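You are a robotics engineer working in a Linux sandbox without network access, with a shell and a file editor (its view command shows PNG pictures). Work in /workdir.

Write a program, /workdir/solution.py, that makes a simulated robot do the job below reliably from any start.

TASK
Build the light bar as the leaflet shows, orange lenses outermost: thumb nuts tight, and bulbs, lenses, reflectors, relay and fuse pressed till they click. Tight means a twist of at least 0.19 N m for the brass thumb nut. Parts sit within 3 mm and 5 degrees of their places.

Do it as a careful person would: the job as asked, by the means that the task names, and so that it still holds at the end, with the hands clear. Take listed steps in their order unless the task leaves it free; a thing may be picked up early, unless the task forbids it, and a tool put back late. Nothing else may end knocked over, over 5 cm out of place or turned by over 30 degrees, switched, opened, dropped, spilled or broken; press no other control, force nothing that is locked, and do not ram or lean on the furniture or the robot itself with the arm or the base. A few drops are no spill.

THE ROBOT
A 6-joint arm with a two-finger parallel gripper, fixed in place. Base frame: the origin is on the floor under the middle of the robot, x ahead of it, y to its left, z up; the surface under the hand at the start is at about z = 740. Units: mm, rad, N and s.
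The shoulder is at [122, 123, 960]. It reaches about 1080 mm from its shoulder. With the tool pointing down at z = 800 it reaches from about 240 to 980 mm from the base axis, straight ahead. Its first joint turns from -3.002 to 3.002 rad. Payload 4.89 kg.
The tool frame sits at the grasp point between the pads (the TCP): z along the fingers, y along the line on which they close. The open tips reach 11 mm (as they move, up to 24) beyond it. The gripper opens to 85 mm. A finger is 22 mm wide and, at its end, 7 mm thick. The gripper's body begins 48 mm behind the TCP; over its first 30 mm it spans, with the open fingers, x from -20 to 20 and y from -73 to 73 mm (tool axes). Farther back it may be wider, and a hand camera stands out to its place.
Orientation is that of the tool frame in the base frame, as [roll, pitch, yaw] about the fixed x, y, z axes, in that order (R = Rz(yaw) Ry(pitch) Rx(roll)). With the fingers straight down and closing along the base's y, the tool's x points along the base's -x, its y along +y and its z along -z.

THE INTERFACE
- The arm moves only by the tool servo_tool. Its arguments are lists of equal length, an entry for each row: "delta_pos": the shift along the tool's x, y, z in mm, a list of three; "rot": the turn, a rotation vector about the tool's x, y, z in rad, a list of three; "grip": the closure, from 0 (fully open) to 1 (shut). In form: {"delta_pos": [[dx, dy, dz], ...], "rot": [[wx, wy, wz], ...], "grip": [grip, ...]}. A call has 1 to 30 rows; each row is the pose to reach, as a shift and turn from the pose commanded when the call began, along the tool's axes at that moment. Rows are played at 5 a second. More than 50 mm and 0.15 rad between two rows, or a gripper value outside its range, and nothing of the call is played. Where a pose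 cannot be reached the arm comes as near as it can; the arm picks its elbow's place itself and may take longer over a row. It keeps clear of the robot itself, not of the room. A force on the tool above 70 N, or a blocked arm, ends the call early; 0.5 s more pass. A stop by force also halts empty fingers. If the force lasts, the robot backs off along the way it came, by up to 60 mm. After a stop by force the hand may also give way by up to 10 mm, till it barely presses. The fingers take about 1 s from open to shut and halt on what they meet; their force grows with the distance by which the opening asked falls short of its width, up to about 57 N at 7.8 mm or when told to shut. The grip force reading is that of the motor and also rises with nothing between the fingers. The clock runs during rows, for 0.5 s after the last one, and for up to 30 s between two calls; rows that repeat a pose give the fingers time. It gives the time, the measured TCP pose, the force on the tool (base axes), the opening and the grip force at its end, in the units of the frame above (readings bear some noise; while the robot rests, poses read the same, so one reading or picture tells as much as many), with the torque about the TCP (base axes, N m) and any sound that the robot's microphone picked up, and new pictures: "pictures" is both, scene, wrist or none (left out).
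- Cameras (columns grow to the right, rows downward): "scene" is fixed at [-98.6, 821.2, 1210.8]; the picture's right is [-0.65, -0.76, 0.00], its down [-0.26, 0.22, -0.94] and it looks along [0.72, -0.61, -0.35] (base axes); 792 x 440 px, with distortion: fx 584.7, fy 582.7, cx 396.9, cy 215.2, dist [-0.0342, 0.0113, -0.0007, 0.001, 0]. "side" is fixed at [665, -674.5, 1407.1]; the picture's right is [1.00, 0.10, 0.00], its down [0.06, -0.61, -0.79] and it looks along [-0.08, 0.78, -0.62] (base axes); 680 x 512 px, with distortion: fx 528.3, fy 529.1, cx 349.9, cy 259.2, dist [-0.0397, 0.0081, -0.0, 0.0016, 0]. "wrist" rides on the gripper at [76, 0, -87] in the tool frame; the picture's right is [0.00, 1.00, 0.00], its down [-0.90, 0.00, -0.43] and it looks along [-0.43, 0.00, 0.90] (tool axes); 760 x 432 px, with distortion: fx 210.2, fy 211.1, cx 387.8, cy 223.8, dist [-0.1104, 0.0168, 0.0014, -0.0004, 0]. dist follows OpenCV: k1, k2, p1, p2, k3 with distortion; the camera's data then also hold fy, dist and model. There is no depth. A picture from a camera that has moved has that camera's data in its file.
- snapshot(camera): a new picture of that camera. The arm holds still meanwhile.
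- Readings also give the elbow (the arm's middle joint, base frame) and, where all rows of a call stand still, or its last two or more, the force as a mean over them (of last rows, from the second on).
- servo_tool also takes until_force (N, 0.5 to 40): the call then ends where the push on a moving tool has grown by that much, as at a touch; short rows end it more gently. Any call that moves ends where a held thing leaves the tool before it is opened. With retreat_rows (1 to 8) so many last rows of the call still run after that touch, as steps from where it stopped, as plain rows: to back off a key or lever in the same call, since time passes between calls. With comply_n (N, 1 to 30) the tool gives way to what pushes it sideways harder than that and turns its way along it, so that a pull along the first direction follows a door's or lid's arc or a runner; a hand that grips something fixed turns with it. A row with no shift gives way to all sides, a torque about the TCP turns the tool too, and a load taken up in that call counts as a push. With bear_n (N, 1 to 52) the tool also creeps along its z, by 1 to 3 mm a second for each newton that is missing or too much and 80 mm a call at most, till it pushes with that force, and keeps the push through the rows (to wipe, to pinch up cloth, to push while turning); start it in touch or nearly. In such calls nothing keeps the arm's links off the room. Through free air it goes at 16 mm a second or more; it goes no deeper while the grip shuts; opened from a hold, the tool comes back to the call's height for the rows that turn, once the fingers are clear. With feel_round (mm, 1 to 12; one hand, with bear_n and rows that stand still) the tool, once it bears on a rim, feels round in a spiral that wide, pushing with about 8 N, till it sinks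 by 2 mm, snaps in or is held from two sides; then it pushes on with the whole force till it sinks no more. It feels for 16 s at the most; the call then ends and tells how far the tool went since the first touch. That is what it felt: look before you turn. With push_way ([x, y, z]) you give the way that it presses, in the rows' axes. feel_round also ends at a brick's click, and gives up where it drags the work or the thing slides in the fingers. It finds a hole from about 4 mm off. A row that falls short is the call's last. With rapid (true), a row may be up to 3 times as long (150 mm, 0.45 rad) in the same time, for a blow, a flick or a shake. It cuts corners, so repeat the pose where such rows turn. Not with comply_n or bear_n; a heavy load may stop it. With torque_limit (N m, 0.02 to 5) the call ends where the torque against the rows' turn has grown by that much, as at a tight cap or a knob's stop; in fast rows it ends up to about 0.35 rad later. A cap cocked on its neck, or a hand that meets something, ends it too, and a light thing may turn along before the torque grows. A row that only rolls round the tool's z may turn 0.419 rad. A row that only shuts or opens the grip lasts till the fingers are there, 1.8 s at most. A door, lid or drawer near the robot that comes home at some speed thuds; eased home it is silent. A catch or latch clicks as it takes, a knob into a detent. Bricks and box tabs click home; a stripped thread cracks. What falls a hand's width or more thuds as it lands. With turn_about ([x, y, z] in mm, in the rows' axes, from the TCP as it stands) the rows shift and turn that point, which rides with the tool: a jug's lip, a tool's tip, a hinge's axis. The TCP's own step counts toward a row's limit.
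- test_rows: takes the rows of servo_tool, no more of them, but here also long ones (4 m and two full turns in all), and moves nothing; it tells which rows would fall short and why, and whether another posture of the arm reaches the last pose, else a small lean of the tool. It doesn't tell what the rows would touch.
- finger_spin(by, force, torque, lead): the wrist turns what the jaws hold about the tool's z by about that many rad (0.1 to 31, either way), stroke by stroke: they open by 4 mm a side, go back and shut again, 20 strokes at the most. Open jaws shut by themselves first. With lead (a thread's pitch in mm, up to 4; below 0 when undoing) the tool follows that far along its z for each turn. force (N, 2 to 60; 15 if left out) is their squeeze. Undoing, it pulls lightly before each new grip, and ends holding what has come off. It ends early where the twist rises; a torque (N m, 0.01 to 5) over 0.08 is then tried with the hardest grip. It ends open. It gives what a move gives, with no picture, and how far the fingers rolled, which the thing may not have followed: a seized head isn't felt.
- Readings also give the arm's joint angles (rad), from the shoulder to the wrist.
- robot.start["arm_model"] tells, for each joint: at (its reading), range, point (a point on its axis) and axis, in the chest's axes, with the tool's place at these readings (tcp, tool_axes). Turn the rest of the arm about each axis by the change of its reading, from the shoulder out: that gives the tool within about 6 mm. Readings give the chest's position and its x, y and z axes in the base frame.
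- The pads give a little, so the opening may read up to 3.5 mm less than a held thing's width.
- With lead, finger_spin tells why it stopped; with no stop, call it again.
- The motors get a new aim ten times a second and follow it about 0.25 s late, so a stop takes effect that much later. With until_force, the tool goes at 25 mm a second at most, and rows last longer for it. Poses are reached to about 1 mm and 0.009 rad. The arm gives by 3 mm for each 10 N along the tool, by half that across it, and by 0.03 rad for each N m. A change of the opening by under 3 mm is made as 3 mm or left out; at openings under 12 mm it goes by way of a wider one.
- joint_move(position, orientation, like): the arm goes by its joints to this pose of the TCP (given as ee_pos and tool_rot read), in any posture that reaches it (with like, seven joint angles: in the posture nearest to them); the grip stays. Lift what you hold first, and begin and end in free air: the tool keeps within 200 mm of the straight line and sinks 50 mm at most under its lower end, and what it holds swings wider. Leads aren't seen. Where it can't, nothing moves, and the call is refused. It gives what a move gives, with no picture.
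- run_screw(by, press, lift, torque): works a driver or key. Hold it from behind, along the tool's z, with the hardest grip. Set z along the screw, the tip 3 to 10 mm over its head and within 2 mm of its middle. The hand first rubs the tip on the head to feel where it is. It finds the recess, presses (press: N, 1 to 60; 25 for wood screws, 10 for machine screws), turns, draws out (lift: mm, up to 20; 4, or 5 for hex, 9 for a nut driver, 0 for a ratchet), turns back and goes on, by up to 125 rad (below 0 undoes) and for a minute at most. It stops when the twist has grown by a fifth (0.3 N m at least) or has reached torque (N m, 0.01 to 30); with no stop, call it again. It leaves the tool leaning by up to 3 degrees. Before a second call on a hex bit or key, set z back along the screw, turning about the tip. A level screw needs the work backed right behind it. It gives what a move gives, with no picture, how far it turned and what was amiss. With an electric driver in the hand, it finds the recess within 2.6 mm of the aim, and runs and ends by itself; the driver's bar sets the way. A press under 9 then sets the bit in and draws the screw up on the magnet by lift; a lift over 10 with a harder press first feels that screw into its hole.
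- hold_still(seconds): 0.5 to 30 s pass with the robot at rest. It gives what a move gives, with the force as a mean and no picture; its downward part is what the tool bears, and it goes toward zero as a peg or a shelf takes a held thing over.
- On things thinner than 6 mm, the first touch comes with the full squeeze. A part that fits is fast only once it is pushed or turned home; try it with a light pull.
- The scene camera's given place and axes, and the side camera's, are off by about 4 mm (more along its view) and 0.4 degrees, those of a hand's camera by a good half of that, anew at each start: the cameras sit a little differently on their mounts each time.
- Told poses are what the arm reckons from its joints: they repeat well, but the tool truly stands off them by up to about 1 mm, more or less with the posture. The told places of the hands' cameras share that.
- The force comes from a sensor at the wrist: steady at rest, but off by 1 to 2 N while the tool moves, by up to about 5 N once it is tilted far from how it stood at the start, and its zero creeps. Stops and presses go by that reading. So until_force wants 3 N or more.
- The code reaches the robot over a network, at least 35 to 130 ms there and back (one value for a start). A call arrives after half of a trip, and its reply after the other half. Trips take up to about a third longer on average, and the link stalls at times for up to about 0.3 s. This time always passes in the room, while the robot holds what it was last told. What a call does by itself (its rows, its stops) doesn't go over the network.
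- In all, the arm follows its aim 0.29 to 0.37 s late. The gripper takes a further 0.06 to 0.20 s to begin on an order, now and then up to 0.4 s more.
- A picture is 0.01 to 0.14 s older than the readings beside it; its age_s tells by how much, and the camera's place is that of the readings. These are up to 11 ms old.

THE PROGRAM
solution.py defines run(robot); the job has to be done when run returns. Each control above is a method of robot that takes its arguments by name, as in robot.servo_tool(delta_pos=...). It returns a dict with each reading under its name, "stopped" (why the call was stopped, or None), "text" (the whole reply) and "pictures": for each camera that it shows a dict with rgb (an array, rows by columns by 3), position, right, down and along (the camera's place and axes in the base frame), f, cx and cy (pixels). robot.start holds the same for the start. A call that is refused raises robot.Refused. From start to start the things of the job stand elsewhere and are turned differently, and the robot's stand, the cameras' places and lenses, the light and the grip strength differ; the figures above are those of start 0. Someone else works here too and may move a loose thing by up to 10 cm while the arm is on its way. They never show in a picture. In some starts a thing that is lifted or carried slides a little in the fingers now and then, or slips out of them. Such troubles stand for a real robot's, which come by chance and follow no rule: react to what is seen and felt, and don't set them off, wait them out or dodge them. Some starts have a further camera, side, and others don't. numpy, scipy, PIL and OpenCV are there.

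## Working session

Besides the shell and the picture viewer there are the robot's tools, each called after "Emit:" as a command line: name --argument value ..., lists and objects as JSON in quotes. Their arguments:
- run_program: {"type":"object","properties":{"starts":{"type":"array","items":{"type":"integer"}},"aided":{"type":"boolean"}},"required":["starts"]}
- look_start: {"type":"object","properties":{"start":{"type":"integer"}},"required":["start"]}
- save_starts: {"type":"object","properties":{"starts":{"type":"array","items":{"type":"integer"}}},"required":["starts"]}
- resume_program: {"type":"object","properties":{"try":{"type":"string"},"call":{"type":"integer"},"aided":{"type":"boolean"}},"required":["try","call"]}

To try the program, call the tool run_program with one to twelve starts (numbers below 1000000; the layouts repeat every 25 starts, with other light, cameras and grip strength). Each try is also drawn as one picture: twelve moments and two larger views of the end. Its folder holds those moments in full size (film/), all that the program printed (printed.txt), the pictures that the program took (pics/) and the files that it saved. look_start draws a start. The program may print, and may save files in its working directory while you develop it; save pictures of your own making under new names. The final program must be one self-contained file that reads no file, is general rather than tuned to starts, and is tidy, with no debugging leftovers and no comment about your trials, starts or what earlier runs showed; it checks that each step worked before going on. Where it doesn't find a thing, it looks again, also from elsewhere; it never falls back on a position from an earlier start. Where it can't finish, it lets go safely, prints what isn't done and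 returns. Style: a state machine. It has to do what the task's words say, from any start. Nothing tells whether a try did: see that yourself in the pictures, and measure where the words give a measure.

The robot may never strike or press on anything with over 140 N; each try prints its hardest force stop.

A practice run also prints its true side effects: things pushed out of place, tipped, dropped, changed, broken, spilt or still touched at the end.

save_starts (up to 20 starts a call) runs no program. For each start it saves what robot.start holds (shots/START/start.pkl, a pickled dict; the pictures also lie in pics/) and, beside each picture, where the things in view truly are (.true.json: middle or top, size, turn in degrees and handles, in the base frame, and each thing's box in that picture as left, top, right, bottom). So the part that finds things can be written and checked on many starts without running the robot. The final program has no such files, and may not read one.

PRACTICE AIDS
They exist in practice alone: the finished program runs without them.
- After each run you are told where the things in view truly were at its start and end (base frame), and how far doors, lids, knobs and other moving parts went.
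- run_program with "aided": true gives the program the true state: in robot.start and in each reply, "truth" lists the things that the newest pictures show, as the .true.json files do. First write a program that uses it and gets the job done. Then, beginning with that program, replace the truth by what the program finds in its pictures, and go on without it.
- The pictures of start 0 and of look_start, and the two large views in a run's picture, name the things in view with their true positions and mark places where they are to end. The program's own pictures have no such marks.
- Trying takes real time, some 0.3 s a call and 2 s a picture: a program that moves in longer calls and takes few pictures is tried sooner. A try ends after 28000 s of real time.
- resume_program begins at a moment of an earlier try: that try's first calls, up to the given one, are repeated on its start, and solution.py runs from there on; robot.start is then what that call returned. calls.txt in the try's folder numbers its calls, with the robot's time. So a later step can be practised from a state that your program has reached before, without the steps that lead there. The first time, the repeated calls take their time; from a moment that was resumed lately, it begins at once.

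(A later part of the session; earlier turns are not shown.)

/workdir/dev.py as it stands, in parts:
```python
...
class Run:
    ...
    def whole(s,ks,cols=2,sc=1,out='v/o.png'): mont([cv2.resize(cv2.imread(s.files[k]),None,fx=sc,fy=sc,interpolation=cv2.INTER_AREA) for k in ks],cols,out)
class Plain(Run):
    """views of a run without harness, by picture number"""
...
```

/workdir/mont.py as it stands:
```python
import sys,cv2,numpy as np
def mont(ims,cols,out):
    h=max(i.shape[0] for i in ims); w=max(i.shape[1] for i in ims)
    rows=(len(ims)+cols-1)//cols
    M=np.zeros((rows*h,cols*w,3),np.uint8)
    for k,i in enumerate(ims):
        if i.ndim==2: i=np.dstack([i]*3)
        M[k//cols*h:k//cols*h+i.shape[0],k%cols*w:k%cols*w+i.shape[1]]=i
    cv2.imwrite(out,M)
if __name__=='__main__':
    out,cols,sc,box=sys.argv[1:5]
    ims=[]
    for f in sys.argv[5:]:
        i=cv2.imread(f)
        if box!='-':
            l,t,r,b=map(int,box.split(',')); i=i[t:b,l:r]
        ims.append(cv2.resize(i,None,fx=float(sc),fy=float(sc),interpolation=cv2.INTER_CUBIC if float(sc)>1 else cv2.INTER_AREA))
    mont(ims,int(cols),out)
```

```bash
cd /workdir && cat src/65_plan.py src/70_arm.py
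```

```text
# ---------------------------------------------------------------- planning grips

def hand_corners(opening):
    """Outermost points of the fingers, the gripper's body and the camera, in the tool frame."""
    half, tip = opening / 2, finger_tip(opening)
    ledges = [(11, half, tip), (11, half + 8, tip), (14, half + 31, tip - 46),
              (20, max(half + 31, 66), -60), (36, 36, -75)]
    return np.array([(a * x, b * y, z) for x, y, z in ledges for a in (-1, 1) for b in (-1, 1)]
                    + [(x, y, z) for x, z in ((98, -75), (108, -100)) for y in (-24, 24)])


def hand_skin(opening):
    """Points spread over the faces between those corners."""
    pairs = hand_corners(opening).reshape(-1, 2, 3)
    rungs = np.linspace(pairs[:, 0], pairs[:, 1], 9, axis=1)
    return np.vstack([np.linspace(rungs[:-4], rungs[2:-2], 4).reshape(-1, 3), *rungs[-2:]])


def drawn_back(tool):
    """Where the fingers set out for a grip: straight over it, or back along them if one is lower than the other."""
    return shift(25 * Z) @ tool if abs(tool[2, 1]) < 0.07 else tool @ shift(-25 * Z)


def headroom(points, opening):
    """How far the hand can advance along its z before it meets any of the points (in the tool frame)."""
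    x, y, z = np.abs(points[:, 0]), np.abs(points[:, 1]), points[:, 2]
    out, tip = y - opening / 2, finger_tip(opening)
    front = np.select(
        [(x < 11.3) & (out > -0.3) & (out < 8), (x < 15) & (out > 0) & (out < 33), (x < 21) & (out < 20),
         (x < 21) & (y < max(opening / 2 + 33, 68)),
         (np.hypot(x, y) < 46) | (np.abs(points[:, 0] - 70) < 40) & (y < 26)],
        [tip, tip - 17 - 1.1 * np.maximum(out - 8, 0), tip - 38, -45, -72], -1000)
    return (z - front).min(initial=1000)


@dataclass
class Move:
    """Takes a part, seen in `pose`, with the tool at `grip` in its frame, and brings it to `target`."""
    cost: float
    pose: np.ndarray = None
    grip: np.ndarray = None
    width: float = 0.0
    opening: float = 0.0
    target: np.ndarray = None
    final: bool = False
    skew: float = 0.0
    drag: np.ndarray = None  # how far the open fingers draw the part along to give it the skew


class Planner:
    SAFE_HEIGHT = 72  # above the table, for the lowest point of the hand and of what it holds
    RELEASE = 9  # how much wider than a part the fingers open to let it go

    def __init__(self, kinematics, bench):
        self.kinematics, self.bench = kinematics, bench

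    def outward(self, point):
        return unit((point - self.kinematics.origin) * [1, 1, 0])

    def raised(self, pose, load=NOTHING):
        """The pose, lifted till the hand and the load's points (in the tool frame) are at the safe height."""
        points = apply(pose, np.vstack([hand_corners(0), hand_corners(85), load]))
        safe = np.maximum(self.bench.cloth.under(points) + 10, self.bench.level + self.SAFE_HEIGHT)
        return shift(Z * (safe - points[:, 2]).max(initial=0)) @ pose

    def path(self, start, end, load):
        """Rows that take the arm by its joints from one posture to another, high enough; None if it is barred."""
        ends = [self.kinematics.chain(posture)[0][2, 3] for posture in (start, end)]
        for count in itertools.accumulate(itertools.repeat(1), lambda count, _: int(1.15 * count) + 1):
            poses = []
            for share in np.linspace(0, 1, count + 1):
                pose = self.kinematics.chain(start + (end - start) * share)[0]
                pose[2, 3] = max(pose[2, 3], ends[0] + (ends[1] - ends[0]) * share)
                poses.append(self.raised(pose, load))
            if all(rows_between(a, b) == 1 for a, b in zip(poses, poses[1:])) or count > 150:
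                postures = [self.kinematics.solve(pose) for pose in poses[1:-1]]
                return poses if all(posture is None or self.arm_is_clear(posture) for posture in postures) else None

    def low_path(self, start, end, part, load, opening):
        """Rows from over one pose to over another that keep the hand and the load's points (in the tool frame)
        just above all that they pass; None if the arm can't go that way."""
        postures = [self.kinematics.solve(pose) for pose in (start, end)]
        if any(posture is None for posture in postures):
            return None
        pads, points = Z * finger_tip(opening), np.vstack([hand_skin(opening), load])
        margins, relief = 6 + 0.11 * norm(points - pads), Relief(self.bench.obstacles(part), 4)
        for count in itertools.count(2):
            poses = [self.kinematics.chain(posture)[0] for posture in np.linspace(*postures, count)]
            places = np.linspace(apply(start, pads), apply(end, pads), count)
            poses = [shift(place - apply(pose, pads)) @ pose for pose, place in zip(poses, places)]
            if all(rows_between(a, b, 18) == 1 for a, b in zip(poses, poses[1:])):
                break
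        tops = [np.maximum(relief.under(apply(pose, points)), self.bench.floor(apply(pose, points))) for pose in poses]
        heights = [(top + margins - points @ pose[2, :3]).max() for top, pose in zip(tops, poses)]
        heights = ndimage.maximum_filter1d([start[2, 3], *heights, end[2, 3]], 3)[1:-1]
        for pose, height in zip(poses, heights):
            pose[2, 3] = height
        postures = [self.kinematics.solve(pose) for pose in poses]
        return poses if all(posture is not None and self.arm_is_clear(posture) for posture in postures) else None

    def viewpoint(self, eye, way, lean):
        """A pose that has the camera at or near `eye`, facing a level `way`, with the fingers leaning that way."""
        for back, more, higher in sorted(itertools.product(range(0, 300, 20), (0, -0.2, 0.2, -0.4), (0, 40, 100)),
                                         key=lambda change: change[0] + 150 * abs(change[1]) + change[2]):
            pose = turn(Z, heading(way)) @ turn(Y, -lean - more) @ DOWN @ shift(-Mount.STATED[:3, 3])
            pose = self.raised(shift(eye - back * self.outward(eye) + higher * Z) @ pose)
            if self.effort(pose) < np.inf:
                return pose
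        return None

    def close_ups(self, point, height, swivel=0.0):
        way = turn(Z, swivel)[:3, :3] @ self.outward(point)
        eyes = [point + height * (Z - back * way + side * np.cross(Z, way))
                for back, side in ((0.1, 0.6), (0.75, 0), (0.1, -0.6))]
        return [self.viewpoint(eye, way, 22 * DEG) for eye in eyes]

    def arm_is_clear(self, posture):
        pose, joints = self.kinematics.chain(posture)
        links = np.vstack([np.linspace(a, b, 5) for a, b in zip(joints, [*joints[1:], apply(pose, -130 * Z)])])
        least = np.maximum(self.bench.cloth.under(links) + 15, self.bench.level + 62)
        if any(links[:, 2] < least) or joints[:, 2].min() < self.bench.level + 85:
            return False
        if not self.bench.leaflet:
            return True
        hand = apply(pose, hand_corners(60))
        offset = np.abs(apply(inverse(self.bench.leaflet.pose), np.vstack([links, hand])) - LEAFLET.middle)
        gaps = norm(np.maximum(offset - np.ptp(LEAFLET.corners, axis=0) / 2, 0))
        return gaps[:len(links)].min() > 75 and gaps[len(links):].min() > 10

    def effort(self, pose):
        """How awkward a pose of the tool is; infinite where the arm can't take it."""
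        lean = angle_between(pose[:3, 2], -Z)
        posture = self.kinematics.solve(pose) if lean < 63 * DEG else None
        if posture is None or not self.arm_is_clear(posture):
            return np.inf
        strain = 0.02 * posture[5] ** 2 + 0.15 / posture[2] + 0.2 / np.sin(posture[4]) - 0.2
        return lean ** 2 + 3 * max(lean - 0.85, 0) + strain

    def room(self, pose, opening, obstacles):
        """How far the hand can advance from the pose and still keep off the floor and the obstacles."""
        corners = apply(pose, hand_corners(opening))
        above = corners[:, 2] - self.bench.floor(corners) - np.where(np.arange(len(corners)) < 8, 1.0, 4.0)
        return min(above.min() / -pose[2, 2], headroom(apply(inverse(pose), obstacles), opening) - 0.8)

    def admits(self, tool, width, part):
        """Whether the hand can stand at this pose with the part in its fingers."""
        return self.effort(tool) < np.inf and self.room(tool, width, self.bench.obstacles(part)) > -1

    def options(self, poses, grip, bias=0.0):
        """The part's poses that a grip reaches, easiest first. `bias` counts against its top pointing outward."""
        efforts = [(self.effort(pose @ grip) + bias * (1 + pose[:3, 2] @ self.outward(pose[:3, 3])), k)
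                   for k, pose in enumerate(poses) if pose[2, :3] @ grip[:3, 2] < -0.45]
        return [(effort, poses[k]) for effort, k in sorted(efforts) if effort < np.inf]

    def best_move(self, part, targets, final, skew=0.0):
        """The cheapest way to bring the part to one of the target poses in one grip, if there is any.
        With `skew`, the fingers first turn it by that much where it lies."""
        kind, best, by_axis = KINDS[part.model], Move(12.0), final and part.model is NUT
        obstacles, reach = self.bench.obstacles(part), 135 + part.model.radius
        far = np.sign(part.pose[:3, 0] @ self.outward(part.middle))
        pivot = 45 * far if part.model in PLATES and abs(skew) < 10 * DEG else 0
        turning = about(part.middle + pivot * part.pose[:3, 0], turn(Z, skew))
        part = Thing(part.model, turning @ part.pose)
        here = np.vstack([obstacles[norm(obstacles - part.middle) < reach], part.cloud[::3]])
        there = obstacles[norm(obstacles - targets[0][:3, 3]) < reach]
        choices, poses = [], twins(part.model, part.pose, False)
        for grip, width, face in kind.grips:
            picks = self.options(poses, grip) if not by_axis or grip[2, 2] < -0.999 else []
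            places = self.options(targets, grip, 0 if final else 0.5) if picks else []
            if places and not (skew and part.model in PLATES and far * grip[0, 3] > -40):
                choices.append((picks[0][0] + places[0][0], grip, width, face, picks, places))
        for least, centred, width, face, picks, places in sorted(choices, key=lambda choice: choice[0]):
            for slide in (0,) if by_axis else (0, -3, 3, -6, 6, -9, 9, -13, 13):
                grip, lever = centred @ shift(slide, 0, -finger_tip(width)), abs(slide) + abs(centred[0, 3])
                band = face[np.abs(face[:, 0] - slide) < 11] - (slide, 0)
                if not len(band):
                    continue
                deepest = centred[2, 3] - NUT_HOLD if by_axis else min(band[:, 1].min() + 20, band[:, 1].max() + 3)
                bound = least + hold_cost(band, deepest, lever)
                starts = [(effort + 2 / spare, pose, width + 2 * spare,
                           min(self.room(pose @ grip, width + gap, here) for gap in (2, spare, 2 * spare)))
                          for effort, pose in picks if bound + effort - picks[0][0] + 0.25 < best.cost
                          for spare in np.array([8, 4.5, 2.2]) + 16 * abs(skew)]
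                starts = [start for start in starts if start[3] > band[:, 1].min() + 2.5]
                ends = [(effort, target, min(self.room(target @ grip, width + gap, there) for gap in (0, self.RELEASE)))
                        for effort, target in places if starts and bound + effort - places[0][0] < best.cost]
                for start, end in itertools.product(frontier(starts), frontier(ends)):
                    depth = min(start[-1], end[-1], deepest)
                    pads = apply(start[1], centred[:3, 3])
                    move = Move(start[0] + end[0] + hold_cost(band, depth, lever), start[1], grip @ shift(Z * depth),
                                width, start[2], end[1], final, skew, pads - apply(inverse(turning), pads))
                    if move.cost < best.cost and self.can_lift(move, part.model):
                        best = move
        return best if best.pose is not None else None

    def can_lift(self, move, model):
        load = apply(inverse(move.grip), model.corners)
        return all(self.effort(tool) < np.inf and self.effort(self.raised(drawn_back(tool), load)) < np.inf
                   for tool in (shift(-move.drag) @ move.pose @ move.grip, move.target @ move.grip))

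    def to_seat(self, part, job, skew=0.0):
        targets = twins(part.model, shift(Z * job.kind.drop) @ self.bench.seat(job), True)
        return self.best_move(part, targets, True, skew)

    def next_move(self, part, job):
        """The thing to move and how: the part to its seat if one grip will do, else to a handier place,
        else it or a neighbour to a free place, if need be as it lies."""
        for skew in np.array([0, 5, -5, 9, -9, 12, -12, 16, -16, 22, -22]) * DEG:
            move = self.to_seat(part, job, skew) if not skew or part.model in PLATES else None
            move = move or self.aside(part, job, skew)
            if move:
                return part, move
        for other in [part, *sorted(self.bench.neighbours(part), key=lambda other: norm(other.middle - part.middle))]:
            move = self.aside(other, any_way_up=True) if other in self.bench.loose else None
            if move:
                return other, move
        return part, None

    def free_spots(self, part):
        """Level places between the boards with room round them, the handiest first."""
        corners = self.bench.board_corners()
        low, high = corners.min(0), corners.max(0)
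        grid = np.mgrid[low[0]:high[0]:15, low[1]:high[1]:15].reshape(2, -1).T
        grid = grid[self.bench.within(grid, -35)]
        spots = np.column_stack([grid, self.bench.floor(np.insert(grid, 2, self.bench.level, axis=1))])
        space = cKDTree(self.bench.obstacles(part)[:, :2]).query(grid)[0] - min(part.model.radius, 45)
        reach = norm(grid - self.kinematics.origin[:2])
        costs = 60 / np.maximum(space + 10, 0.1) + np.abs(reach - 580) / 150 + norm(spots - part.middle) / 1000
        chosen = []
        for spot in spots[np.argsort(costs)][np.sort(costs) < 12]:
            if all(norm(spot - other) > 60 for other in chosen):
                chosen.append(spot)
        return chosen[:3]

    def aside(self, part, job=None, skew=0.0, any_way_up=False):
        """A move to a free place. With a job, it leaves the part so that it can then go to its seat,
        or failing that, a step nearer to that."""
        halfway, taken = None, cKDTree(self.bench.obstacles(part)[:, :2])
        as_it_lies = max((X, Y, Z, -X, -Y, -Z), key=lambda up: up @ part.pose[2, :3])
        for spot in self.free_spots(part):
            for up in KINDS[part.model].rests + (as_it_lies,) * any_way_up:
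                lying = swing(up, Z) @ shift(-part.model.middle)
                lying[2, 3] -= apply(lying, part.model.corners)[:, 2].min()
                targets = [shift(spot) @ turn(Z, yaw * DEG) @ lying @ turn(Z, spin)
                           for yaw in range(0, 360, 20) for spin in (0, np.pi)[:1 + (up[2] == 0)]]
                targets = [pose for pose in targets
                           if taken.query(apply(pose, part.model.cloud[::4])[:, :2])[0].min() > 4]
                for _ in range(4):
                    move = self.best_move(part, targets, False, skew) if targets else None
                    if not move:
                        break
                    if not job or self.leads_on(part, move.target, job):
                        return move
                    halfway = halfway or move
                    targets = [target for target in targets if not alike(part.model, target, move.target, 30 * DEG)]
            if halfway:
                break
        return halfway

    def leads_on(self, part, pose, job):
        actual, part.pose = part.pose, pose
        move, part.pose = self.to_seat(part, job), actual
        return move is not None


def rows_between(pose, other, step=46.0):
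    change = inverse(pose) @ other
    return int(max(norm(change[:3, 3]) / step, norm(rotvec(change)) / 0.138)) + 1


def twins(model, pose, all_round):
    """Poses in which the part looks the same; the first has its y level."""
    if model not in ROUND:
        return [pose, pose @ turn(Z, np.pi)][:1 + all_round]
    level = np.arctan2(pose[2, 1], pose[2, 0]) if abs(pose[2, 2]) < 0.999 else 0
    return [pose @ turn(Z, level + spin * DEG) for spin in range(0, 360 if all_round else 180, 15)]


def frontier(options):
    """Drops the options (cost first, room last) that a cheaper one with as much room makes needless."""
    kept = []
    for option in sorted(options, key=lambda option: option[0]):
        if not kept or option[-1] > kept[-1][-1] + 0.2:
            kept.append(option)
    return kept


def hold_cost(band, depth, lever):
    """How insecure a hold is, from the points of the gripped face that lie in line with the pads."""
    held = band[band[:, 1] < depth]
    bite = np.minimum(depth - held[:, 1], 11 - np.abs(held[:, 0])).max(initial=0)
    if bite < 2.5:
        return np.inf
    return 5 / bite + (5 + norm(held.mean(0)) / 4) / (norm(held.std(0)) + 0.1) + lever / 40


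# ---------------------------------------------------------------- moving the arm

class Setback(Exception):
    """A step didn't go as planned."""


class Arm:
    FULL_OPENING = 85.3
    SLACK = np.repeat([0.6, 0.006], 3)  # how far the tool may rest from the commanded pose
    GIVE = 0.35  # mm per N

    def __init__(self, robot, planner):
        self.robot, self.planner, self.mount = robot, planner, Mount()
        self.snaps = 0  # parts heard going home
        self.clicks = 0  # the same, less those heard coming out and those already counted as fitted
        self.note(robot.start)
        self.aim, self.asked_opening, self.tare = self.pose, self.opening, self.force

    def note(self, reply):
        self.reply, self.stopped = reply, reply.get("stopped")
        self.pose = frame(Rotation.from_euler("xyz", reply["tool_rot"]).as_matrix(), reply["ee_pos"])
        self.posture = np.delete(reply["joint angles"], 2)
        self.opening, self.force, self.twist = reply["grip_width"], np.array(reply["wrist_force"]), reply["moment"][2]
        for sound in re.findall("snap|click|pop", str(reply.get("heard"))):
            self.snaps += sound != "pop"
            self.clicks += -1 if sound == "pop" else 1

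    @property
    def push(self):
        """How hard the hand presses down."""
        return self.force[2] - self.tare[2]

    def view(self):
        return View(self.reply["pictures"]["wrist"], self.pose[:3, 3], self.opening, self.mount)

    def play(self, poses, look=False, **options):
        """Goes through the poses, one a row, till it is stopped; `look` takes a picture at the end.
        Rows count from the commanded pose, which isn't told: `aim` keeps track of it."""
        grip = float(np.clip(1 - self.asked_opening / self.FULL_OPENING, 0, 1))
        for first in range(0, len(poses), 30):
            batch, shifts, turns = poses[first:first + 30], [], [np.zeros(3)]
            for row in inverse(self.aim) @ np.array(batch):
                short = rotvec(row)
                turns.append(min(short, short - 2 * np.pi * unit(short), key=lambda way: norm(way - turns[-1])))
                shifts.append(row[:3, 3].tolist())
            picture = "wrist" if look and first + 30 >= len(poses) else "none"
            self.note(self.robot.servo_tool(delta_pos=shifts, rot=np.array(turns[1:]).tolist(),
                                            grip=[grip] * len(batch), pictures=picture, **options))
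            gap = step_between(batch[-1], self.pose)
            self.aim = nudged(batch[-1], gap - 0.85 * np.clip(gap, -self.SLACK, self.SLACK))
            if self.stopped:
                break

    def line(self, *poses, step=46.0):
        rows = [self.aim]
        for pose in poses:
            start, count = rows[-1], rows_between(rows[-1], pose, step)
            rows += [nudged(start, step_between(start, pose) * (k + 1) / count) for k in range(count)]
        return rows[1:]

    def glide(self, *poses, step=46.0, look=False):
        """Moves in straight lines through free air."""
        self.play(self.line(*poses, step=step) + [poses[-1]] * look, look)
        if self.stopped:
            raise Setback(self.stopped.split(";")[0])
        self.tare = self.force
        return self.view() if look else None

    def rise(self, load=NOTHING):
        above = self.planner.raised(self.aim, load)
        if above[2, 3] > self.aim[2, 3] + 3:
            self.glide(above, step=20)

    def route(self, pose, load=NOTHING):
        """Rows that lead to the pose, nearer to the base if the leaflet is in the way; None if there is no way."""
        kinematics = self.planner.kinematics
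        drawn_in = [shift(kinematics.origin + 450 * self.planner.outward(end[:3, 3])) @ frame(end[:3, :3])
                    for end in (self.pose, pose)]
        for stops in ([pose], [*drawn_in, pose], [*map(upright, drawn_in), pose]):
            postures = [self.posture] + [kinematics.solve(stop) for stop in stops]
            if all(posture is not None for posture in postures):
                legs = [self.planner.path(a, b, load) for a, b in zip(postures, postures[1:])]
                if all(legs):
                    return [row for leg in legs for row in leg[1:]]
        return None

    def travel(self, pose, opening, load=NOTHING, look=False):
        """Rises to the safe height and goes to the pose."""
        self.rise(load)
        self.asked_opening, rows = opening, self.route(pose, load)
        if not rows:
            raise Setback("the arm has no clear way")
        return self.glide(*rows, look=look)

    def feel(self, *poses, force=5.0, step=5.0, look=False):
        """Moves slowly in straight lines, and tells whether it touched something on the way."""
        self.play(self.line(*poses, step=step), look, until_force=force)
        return bool(self.stopped)

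    def bear(self, force, poses, **options):
        """Presses straight down while it goes through the poses."""
        self.play(poses, bear_n=force, push_way=(-self.aim[2, :3]).tolist(), **options)

    def press(self, force, seconds):
        """Presses straight down, and gives way to the sideways force that the last push has built up."""
        relief = np.clip(0.5 * self.GIVE * (self.force - self.tare), -2, 2) * [1, 1, 0]
        self.bear(force, [shift(relief * (self.push > 10)) @ self.aim] * round(5 * seconds))

    def ease(self):
        """Takes the push off, by as much as the arm has given under it."""
        for _ in range(4):
            if self.push > 3:
                self.play([shift(Z * self.GIVE * self.push) @ self.aim])

    def open_to(self, opening):
        self.asked_opening = opening
        self.play([self.aim])

    def rolls(self, angle, step=0.41):
        """Rows that turn the last joint to the given reading."""
        change = angle - self.posture[5]
        return [self.aim @ turn(Z, roll) for roll in np.linspace(0, change, int(abs(change) / step) + 2)[1:]]
```

```bash
cd /workdir && tail -30 dev.py; ls runs/046_start184/pics | grep -E '^3[45678]' | grep png | tr '\n' ' '; cat src/60_scene.py
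```

```text
INV={v:k for k,v in NAMES.items()}
def world(s):
    w=pickle.load(open(f'v/world{s}.pkl','rb')); b=Bench(); b.bar=Thing(BAR,shift(w['bar'][:3,3])@turn(Z,heading(w['bar'][:3,0]))); b.boards=[Thing(BOARDS[i],shift(0,0,b.level-740)@p) for i,p in w['boards']]; b.leaflet=Thing(LEAFLET,w['leaflet'])
    b.loose=[Thing(INV[n],p) for n,p in w['parts']]
    return b,Planner(Kinematics(pickle.load(open(f'shots/{s}/start.pkl','rb'))),b)
def lean(p): return int(round(angle_between(p[:3,2],-Z)/DEG*(1 if p[2,0]>-.02 else -1)))
class Run:
    """views of a run by call number; state saved at CHOOSE"""
    def __init__(s,name):
        import io
        s.dir=sorted(glob.glob(f'runs/{name}*'))[0]; s.r=pickle.load(open(s.dir+'/rec.pkl','rb')); s.calls=s.r['calls']
        F=sorted(glob.glob(s.dir+'/pics/*_wrist.png'),key=lambda f:int(f.split('/')[-1].split('_')[0]))
        K=[i+1 for i,c in enumerate(s.calls) if 'wrist' in c[2]['pictures']]; s.files=dict(zip(K,F[-len(K):])); s.mount=s.state(max(s.r['saves']))[2] if s.r['saves'] else Mount()
    def state(s,call):
        import io,sol
        M=[BAR,*BOARDS,LEAFLET,*KINDS,*KINDS.values()]
        class U(pickle.Unpickler):
            def persistent_load(s,p): return M[p[1]] if p[0]=='m' else getattr(sol,p[1])
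        return U(io.BytesIO(s.r['saves'][max(k for k in s.r['saves'] if k<=call)])).load()
    def __getitem__(s,k):
        q=s.calls[k-1][2]; p=dict(q['pictures']['wrist'],rgb=cv2.imread(s.files[k])[...,::-1]); return View(p,np.array(q['ee_pos']),q['grip_width'],s.mount)
    def crops(s,ks,X,half,things=(),size=300,cols=4,out='v/o.png'): mont([draw(list(things),s[k],X,half,size) for k in ks],cols,out)
    def whole(s,ks,cols=2,sc=1,out='v/o.png'): mont([cv2.resize(cv2.imread(s.files[k]),None,fx=sc,fy=sc,interpolation=cv2.INTER_AREA) for k in ks],cols,out)
class Plain(Run):
    """views of a run without harness, by picture number"""
    def __init__(s,name):
        s.dir='runs/'+name; s.mount=Mount(); s.files={int(f.split('/')[-1].split('_')[0]):f for f in glob.glob(s.dir+'/pics/*_wrist.png')}; s.open={}
    def __getitem__(s,k):
        p=json.load(open(s.files[k][:-3]+'json')); p['rgb']=cv2.imread(s.files[k])[...,::-1]
        v=View(p,np.zeros(3),s.open.get(k,85.2),s.mount); v.tool[:3,3]=p['position']-v.tool[:3,:3]@Mount.STATED[:3,3]; return v
351_wrist.png 352_wrist.png 353_wrist.png 354_wrist.png 355_wrist.png 359_wrist.png 363_wrist.png 364_wrist.png 365_wrist.png 366_wrist.png 367_wrist.png 368_wrist.png 369_wrist.png 373_wrist.png 374_wrist.png 385_wrist.png 386_wrist.png 387_wrist.png 388_wrist.png 389_wrist.png # ---------------------------------------------------------------- what is known of the bench

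class Relief:
    """A map of how high some points reach."""

    EXTENT = 1500

    def __init__(self, points, cell):
        self.points, self.cell = points, cell
        heights = np.zeros([2 * self.EXTENT // cell + 1] * 2, np.float32)
        np.maximum.at(heights, self.cells(points), points[:, 2])
        self.heights = ndimage.maximum_filter(heights, 5)

    def cells(self, points):
        return tuple((np.clip(points[:, :2] + self.EXTENT, 0, 2 * self.EXTENT) / self.cell).astype(int).T)

    def under(self, points):
        """The greatest height within two cells of each point."""
        return self.heights[self.cells(points)]


class Bench:
    def __init__(self):
        self.bar, self.leaflet, self.boards, self.cloth = None, None, [], Relief(NOTHING, 15)
        self.loose, self.fitted = [], []
        self.felt = []  # where the finger tips have met something unseen since they last took a part

    @property
    def level(self):
        return self.bar.pose[2, 3] if self.bar else TABLE_Z

    def things(self, without=None):
        known = [self.bar, *self.boards, *self.fitted, *self.loose]
        return [thing for thing in known if thing and thing is not without]

    def neighbours(self, thing):
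        return [other for other in self.things(thing)
                if norm(other.middle - thing.middle) < other.model.radius + thing.model.radius + 40]

    def seat(self, job):
        return (job.host.part if job.host else self.bar).pose @ shift(job.spot)

    def move_bar(self, pose):
        for thing in self.fitted:
            thing.pose = pose @ inverse(self.bar.pose) @ thing.pose
        self.bar.pose = pose

    def floor(self, points):
        """The height of the table, a board or the bar's plate under each point."""
        heights = np.full(len(points), self.level)
        for thing, top in [(board, BOARD_TOP) for board in self.boards] + [(self.bar, BAR_TOP)]:
            heights[thing.spans(points, 2)] = self.level + top
        return heights

    def obstacles(self, without=None):
        """Points on all that stands above the floor, grown sideways by as much as its place is uncertain."""
        clouds = [self.cloth.points, self.leaflet.cloud if self.leaflet else NOTHING, *self.felt]
        for thing in self.things(without):
            model, margin = thing.model, 1.2 if thing in self.loose else 0.5
            skin = apply(thing.pose, model.skin) + model.normals @ thing.pose[:3, :3].T * [margin, margin, 0]
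            clouds += [skin[skin[:, 2] > self.floor(skin) + 1], apply(thing.pose, model.points)]
        return np.vstack(clouds)

    def board_corners(self, scale=1.0):
        return np.vstack([apply(board.pose, scale * board.model.corners) for board in self.boards])

    def within(self, points, margin):
        """Which points lie between or on the boards, or no farther out than the margin."""
        outline = cv2.convexHull(np.float32(self.board_corners()[:, :2]))
        return np.array([cv2.pointPolygonTest(outline, point[:2].tolist(), True) > -margin for point in points])

    def may_hold_part(self, point):
        beside, _, before = apply(inverse(self.leaflet.pose), point)
        return self.within([point], 260)[0] and (before > 4 or abs(beside) > LEAFLET.corners[:, 0].max() + 4)

    def support(self, point):
        """The height of the floor under a point, or of the plates that are fitted there."""
        plates = [thing for thing in self.fitted if thing.model in PLATES and thing.spans(point)]
        return self.floor(point[None])[0] + sum(thickness(plate.model) for plate in plates)

    def buries(self, thing):
        return all(thing.middle[2] < self.support(thing.middle + 6 * way) for way in (X, Y, -X, -Y))

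    def cover(self, thing):
        """What lies over a thing, if anything does."""
        return next((other for other in self.things(thing)
                     if other.spans(thing.middle) and other.pose[2, 3] > thing.pose[2, 3]), None)

    def settle(self, thing):
        """Levels a thing that seems to lie all but flat on the floor, the more readily if it has nothing to lean on."""
        up = max([*np.eye(3), *-np.eye(3)], key=lambda axis: thing.pose[2, :3] @ axis)
        if thing.model in ROUND and up[2] == 0:
            up = unit(thing.pose[2, :3] * [1, 1, 0])
        level = about(thing.middle, swing(thing.pose[:3, :3] @ up, Z)) @ thing.pose
        cloud = apply(level, thing.model.cloud)
        gap = cloud[:, 2].min() - self.floor(thing.middle[None])[0]
        alone = cKDTree(self.obstacles(thing)).query(cloud)[0].min() > 2
        slack = 3.0 if alone else 1.2
        if angle_between(thing.pose[:3, :3] @ up, Z) < slack / thing.model.radius and abs(gap) < slack:
            thing.pose = shift(-0.7 * gap * Z) @ level

    def drop(self, thing):
        """Takes it that a thing has fallen straight down."""
        thing.pose = shift(Z * (self.support(thing.middle) - thing.cloud[:, 2].min())) @ thing.pose

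    def shows_in_place(self, thing, views):
        """Whether the views show the thing where it is taken to be."""
        seen = Thing(thing.model, thing.pose)
        seen.likeness = likeness(seen, views, self.neighbours(thing), leeway(1, 1, 0.3, 0.01, 0.01, 0.02))
        near = norm(seen.middle - thing.middle) < 2.8 and alike(thing.model, seen.pose, thing.pose, 5 * DEG)
        return near and seen.likeness > 0.3

    def review(self, views, centre, radius):
        """Brings the loose things round a point up to date from new views."""
        for thing in sorted(self.loose, key=lambda thing: -norm(thing.middle - centre)):
            near, distance = nearest(views, thing.middle), norm(thing.middle - centre)
            if distance < radius + thing.model.radius and len(near) > 1:
                others = self.neighbours(thing)
                seen = recognise(thing, near, others)
                if seen and not self.buries(seen):
                    thing.model, thing.pose, thing.likeness = seen.model, seen.pose, seen.likeness
                    self.settle(thing)
                elif distance < 1 or sum(visible(thing.middle[None], view, others) for view in near) > 1:
                    self.loose.remove(thing)
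        for thing in discover(views, self.things(),
                              lambda point: norm(point - centre) < radius + 80 and self.may_hold_part(point)):
            if self.may_hold_part(thing.middle) and not self.buries(thing):
                self.settle(thing)
                self.loose.append(thing)

    def add_plate(self, model, guesses, views):
        """Adds the plate that fits best near any of the guessed poses, and tells whether there is a new one."""
        found = []
        for pose in guesses:
            plate = confirm_plate(model, pose, nearest(views, pose[:3, 3], 5), ())
            if plate and all(norm(plate.middle - other.middle) > 20 for other in self.things() if other.model is model):
                found.append(plate)
        self.loose += sorted(found, key=lambda plate: -plate.likeness)[:1]
        return bool(found)

    def find_plate_near(self, model, point, views):
        near = nearest(views, point)
        return len(near) > 1 and self.add_plate(model, rummage(model, point, near, self.things()), views)

    def find_plates(self, model, count, views):
        """Looks for gaskets or lamp backs till that many are known: lying flat at any likely height, or else tilted."""
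        zone, hints = self.board_corners(1.7), []

        def missing():
            return sum(thing.model is model for thing in self.loose) < count

        for height in (16.5, BOARD_TOP, 0) if model is GASKET else (BOARD_TOP, 0, 16.5):
            while missing():
                known = [thing for thing in self.things() if thing.model in PLATES]
                bottom = self.level + height
                guesses = sweep(model, shift(Z * bottom), bottom + thickness(model), views, zone, known, 3, 3)
                if not self.add_plate(model, guesses, views):
                    hints += guesses
                    break
        for hint in hints:
            if missing():
                self.find_plate_near(model, hint[:3, 3], views)

    def refit_boards(self, views):
        """Finds which board is which, and which way round it lies."""
        for k, board in enumerate(self.boards):
            board.pose[2, 3], near = self.level, nearest(views, board.middle, 6)
            choices = [Thing(model, board.pose @ turn(Z, yaw)) for model in BOARDS for yaw in (0, np.pi)]
            self.boards[k] = max(choices, key=lambda choice: likeness(choice, near, self.loose, SLIDING, (7, 5, 3, 2)))

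    def find_cloth(self, views):
        """Takes for cloth the space that looks green from every side and has more such under it on the table."""
        grid = self.bar.pose[:3, 3] + np.moveaxis(np.mgrid[-750:750:9, -900:900:9, 6:142:9], 0, -1)
        green, shown = np.zeros((2, *grid.shape[:3]))
        for view in views:
            inside = view.shows(grid)
            shown += inside
            green += inside & (view.lookup(grid, cv2.dilate(view.paints & BITS["green"], np.ones((7, 7)))) > 0)
        solid = (green > 1) & (green > 0.85 * shown)
        self.cloth = Relief(grid[solid & solid[..., :4].any(-1, keepdims=True)], self.cloth.cell)
```

```bash
cd /workdir && OMP_NUM_THREADS=1 python -c "
from dev import *
r=Plain('046_start184'); r.whole([352,355,359,363,364,365],2)
"
```

```text
(no output)
```

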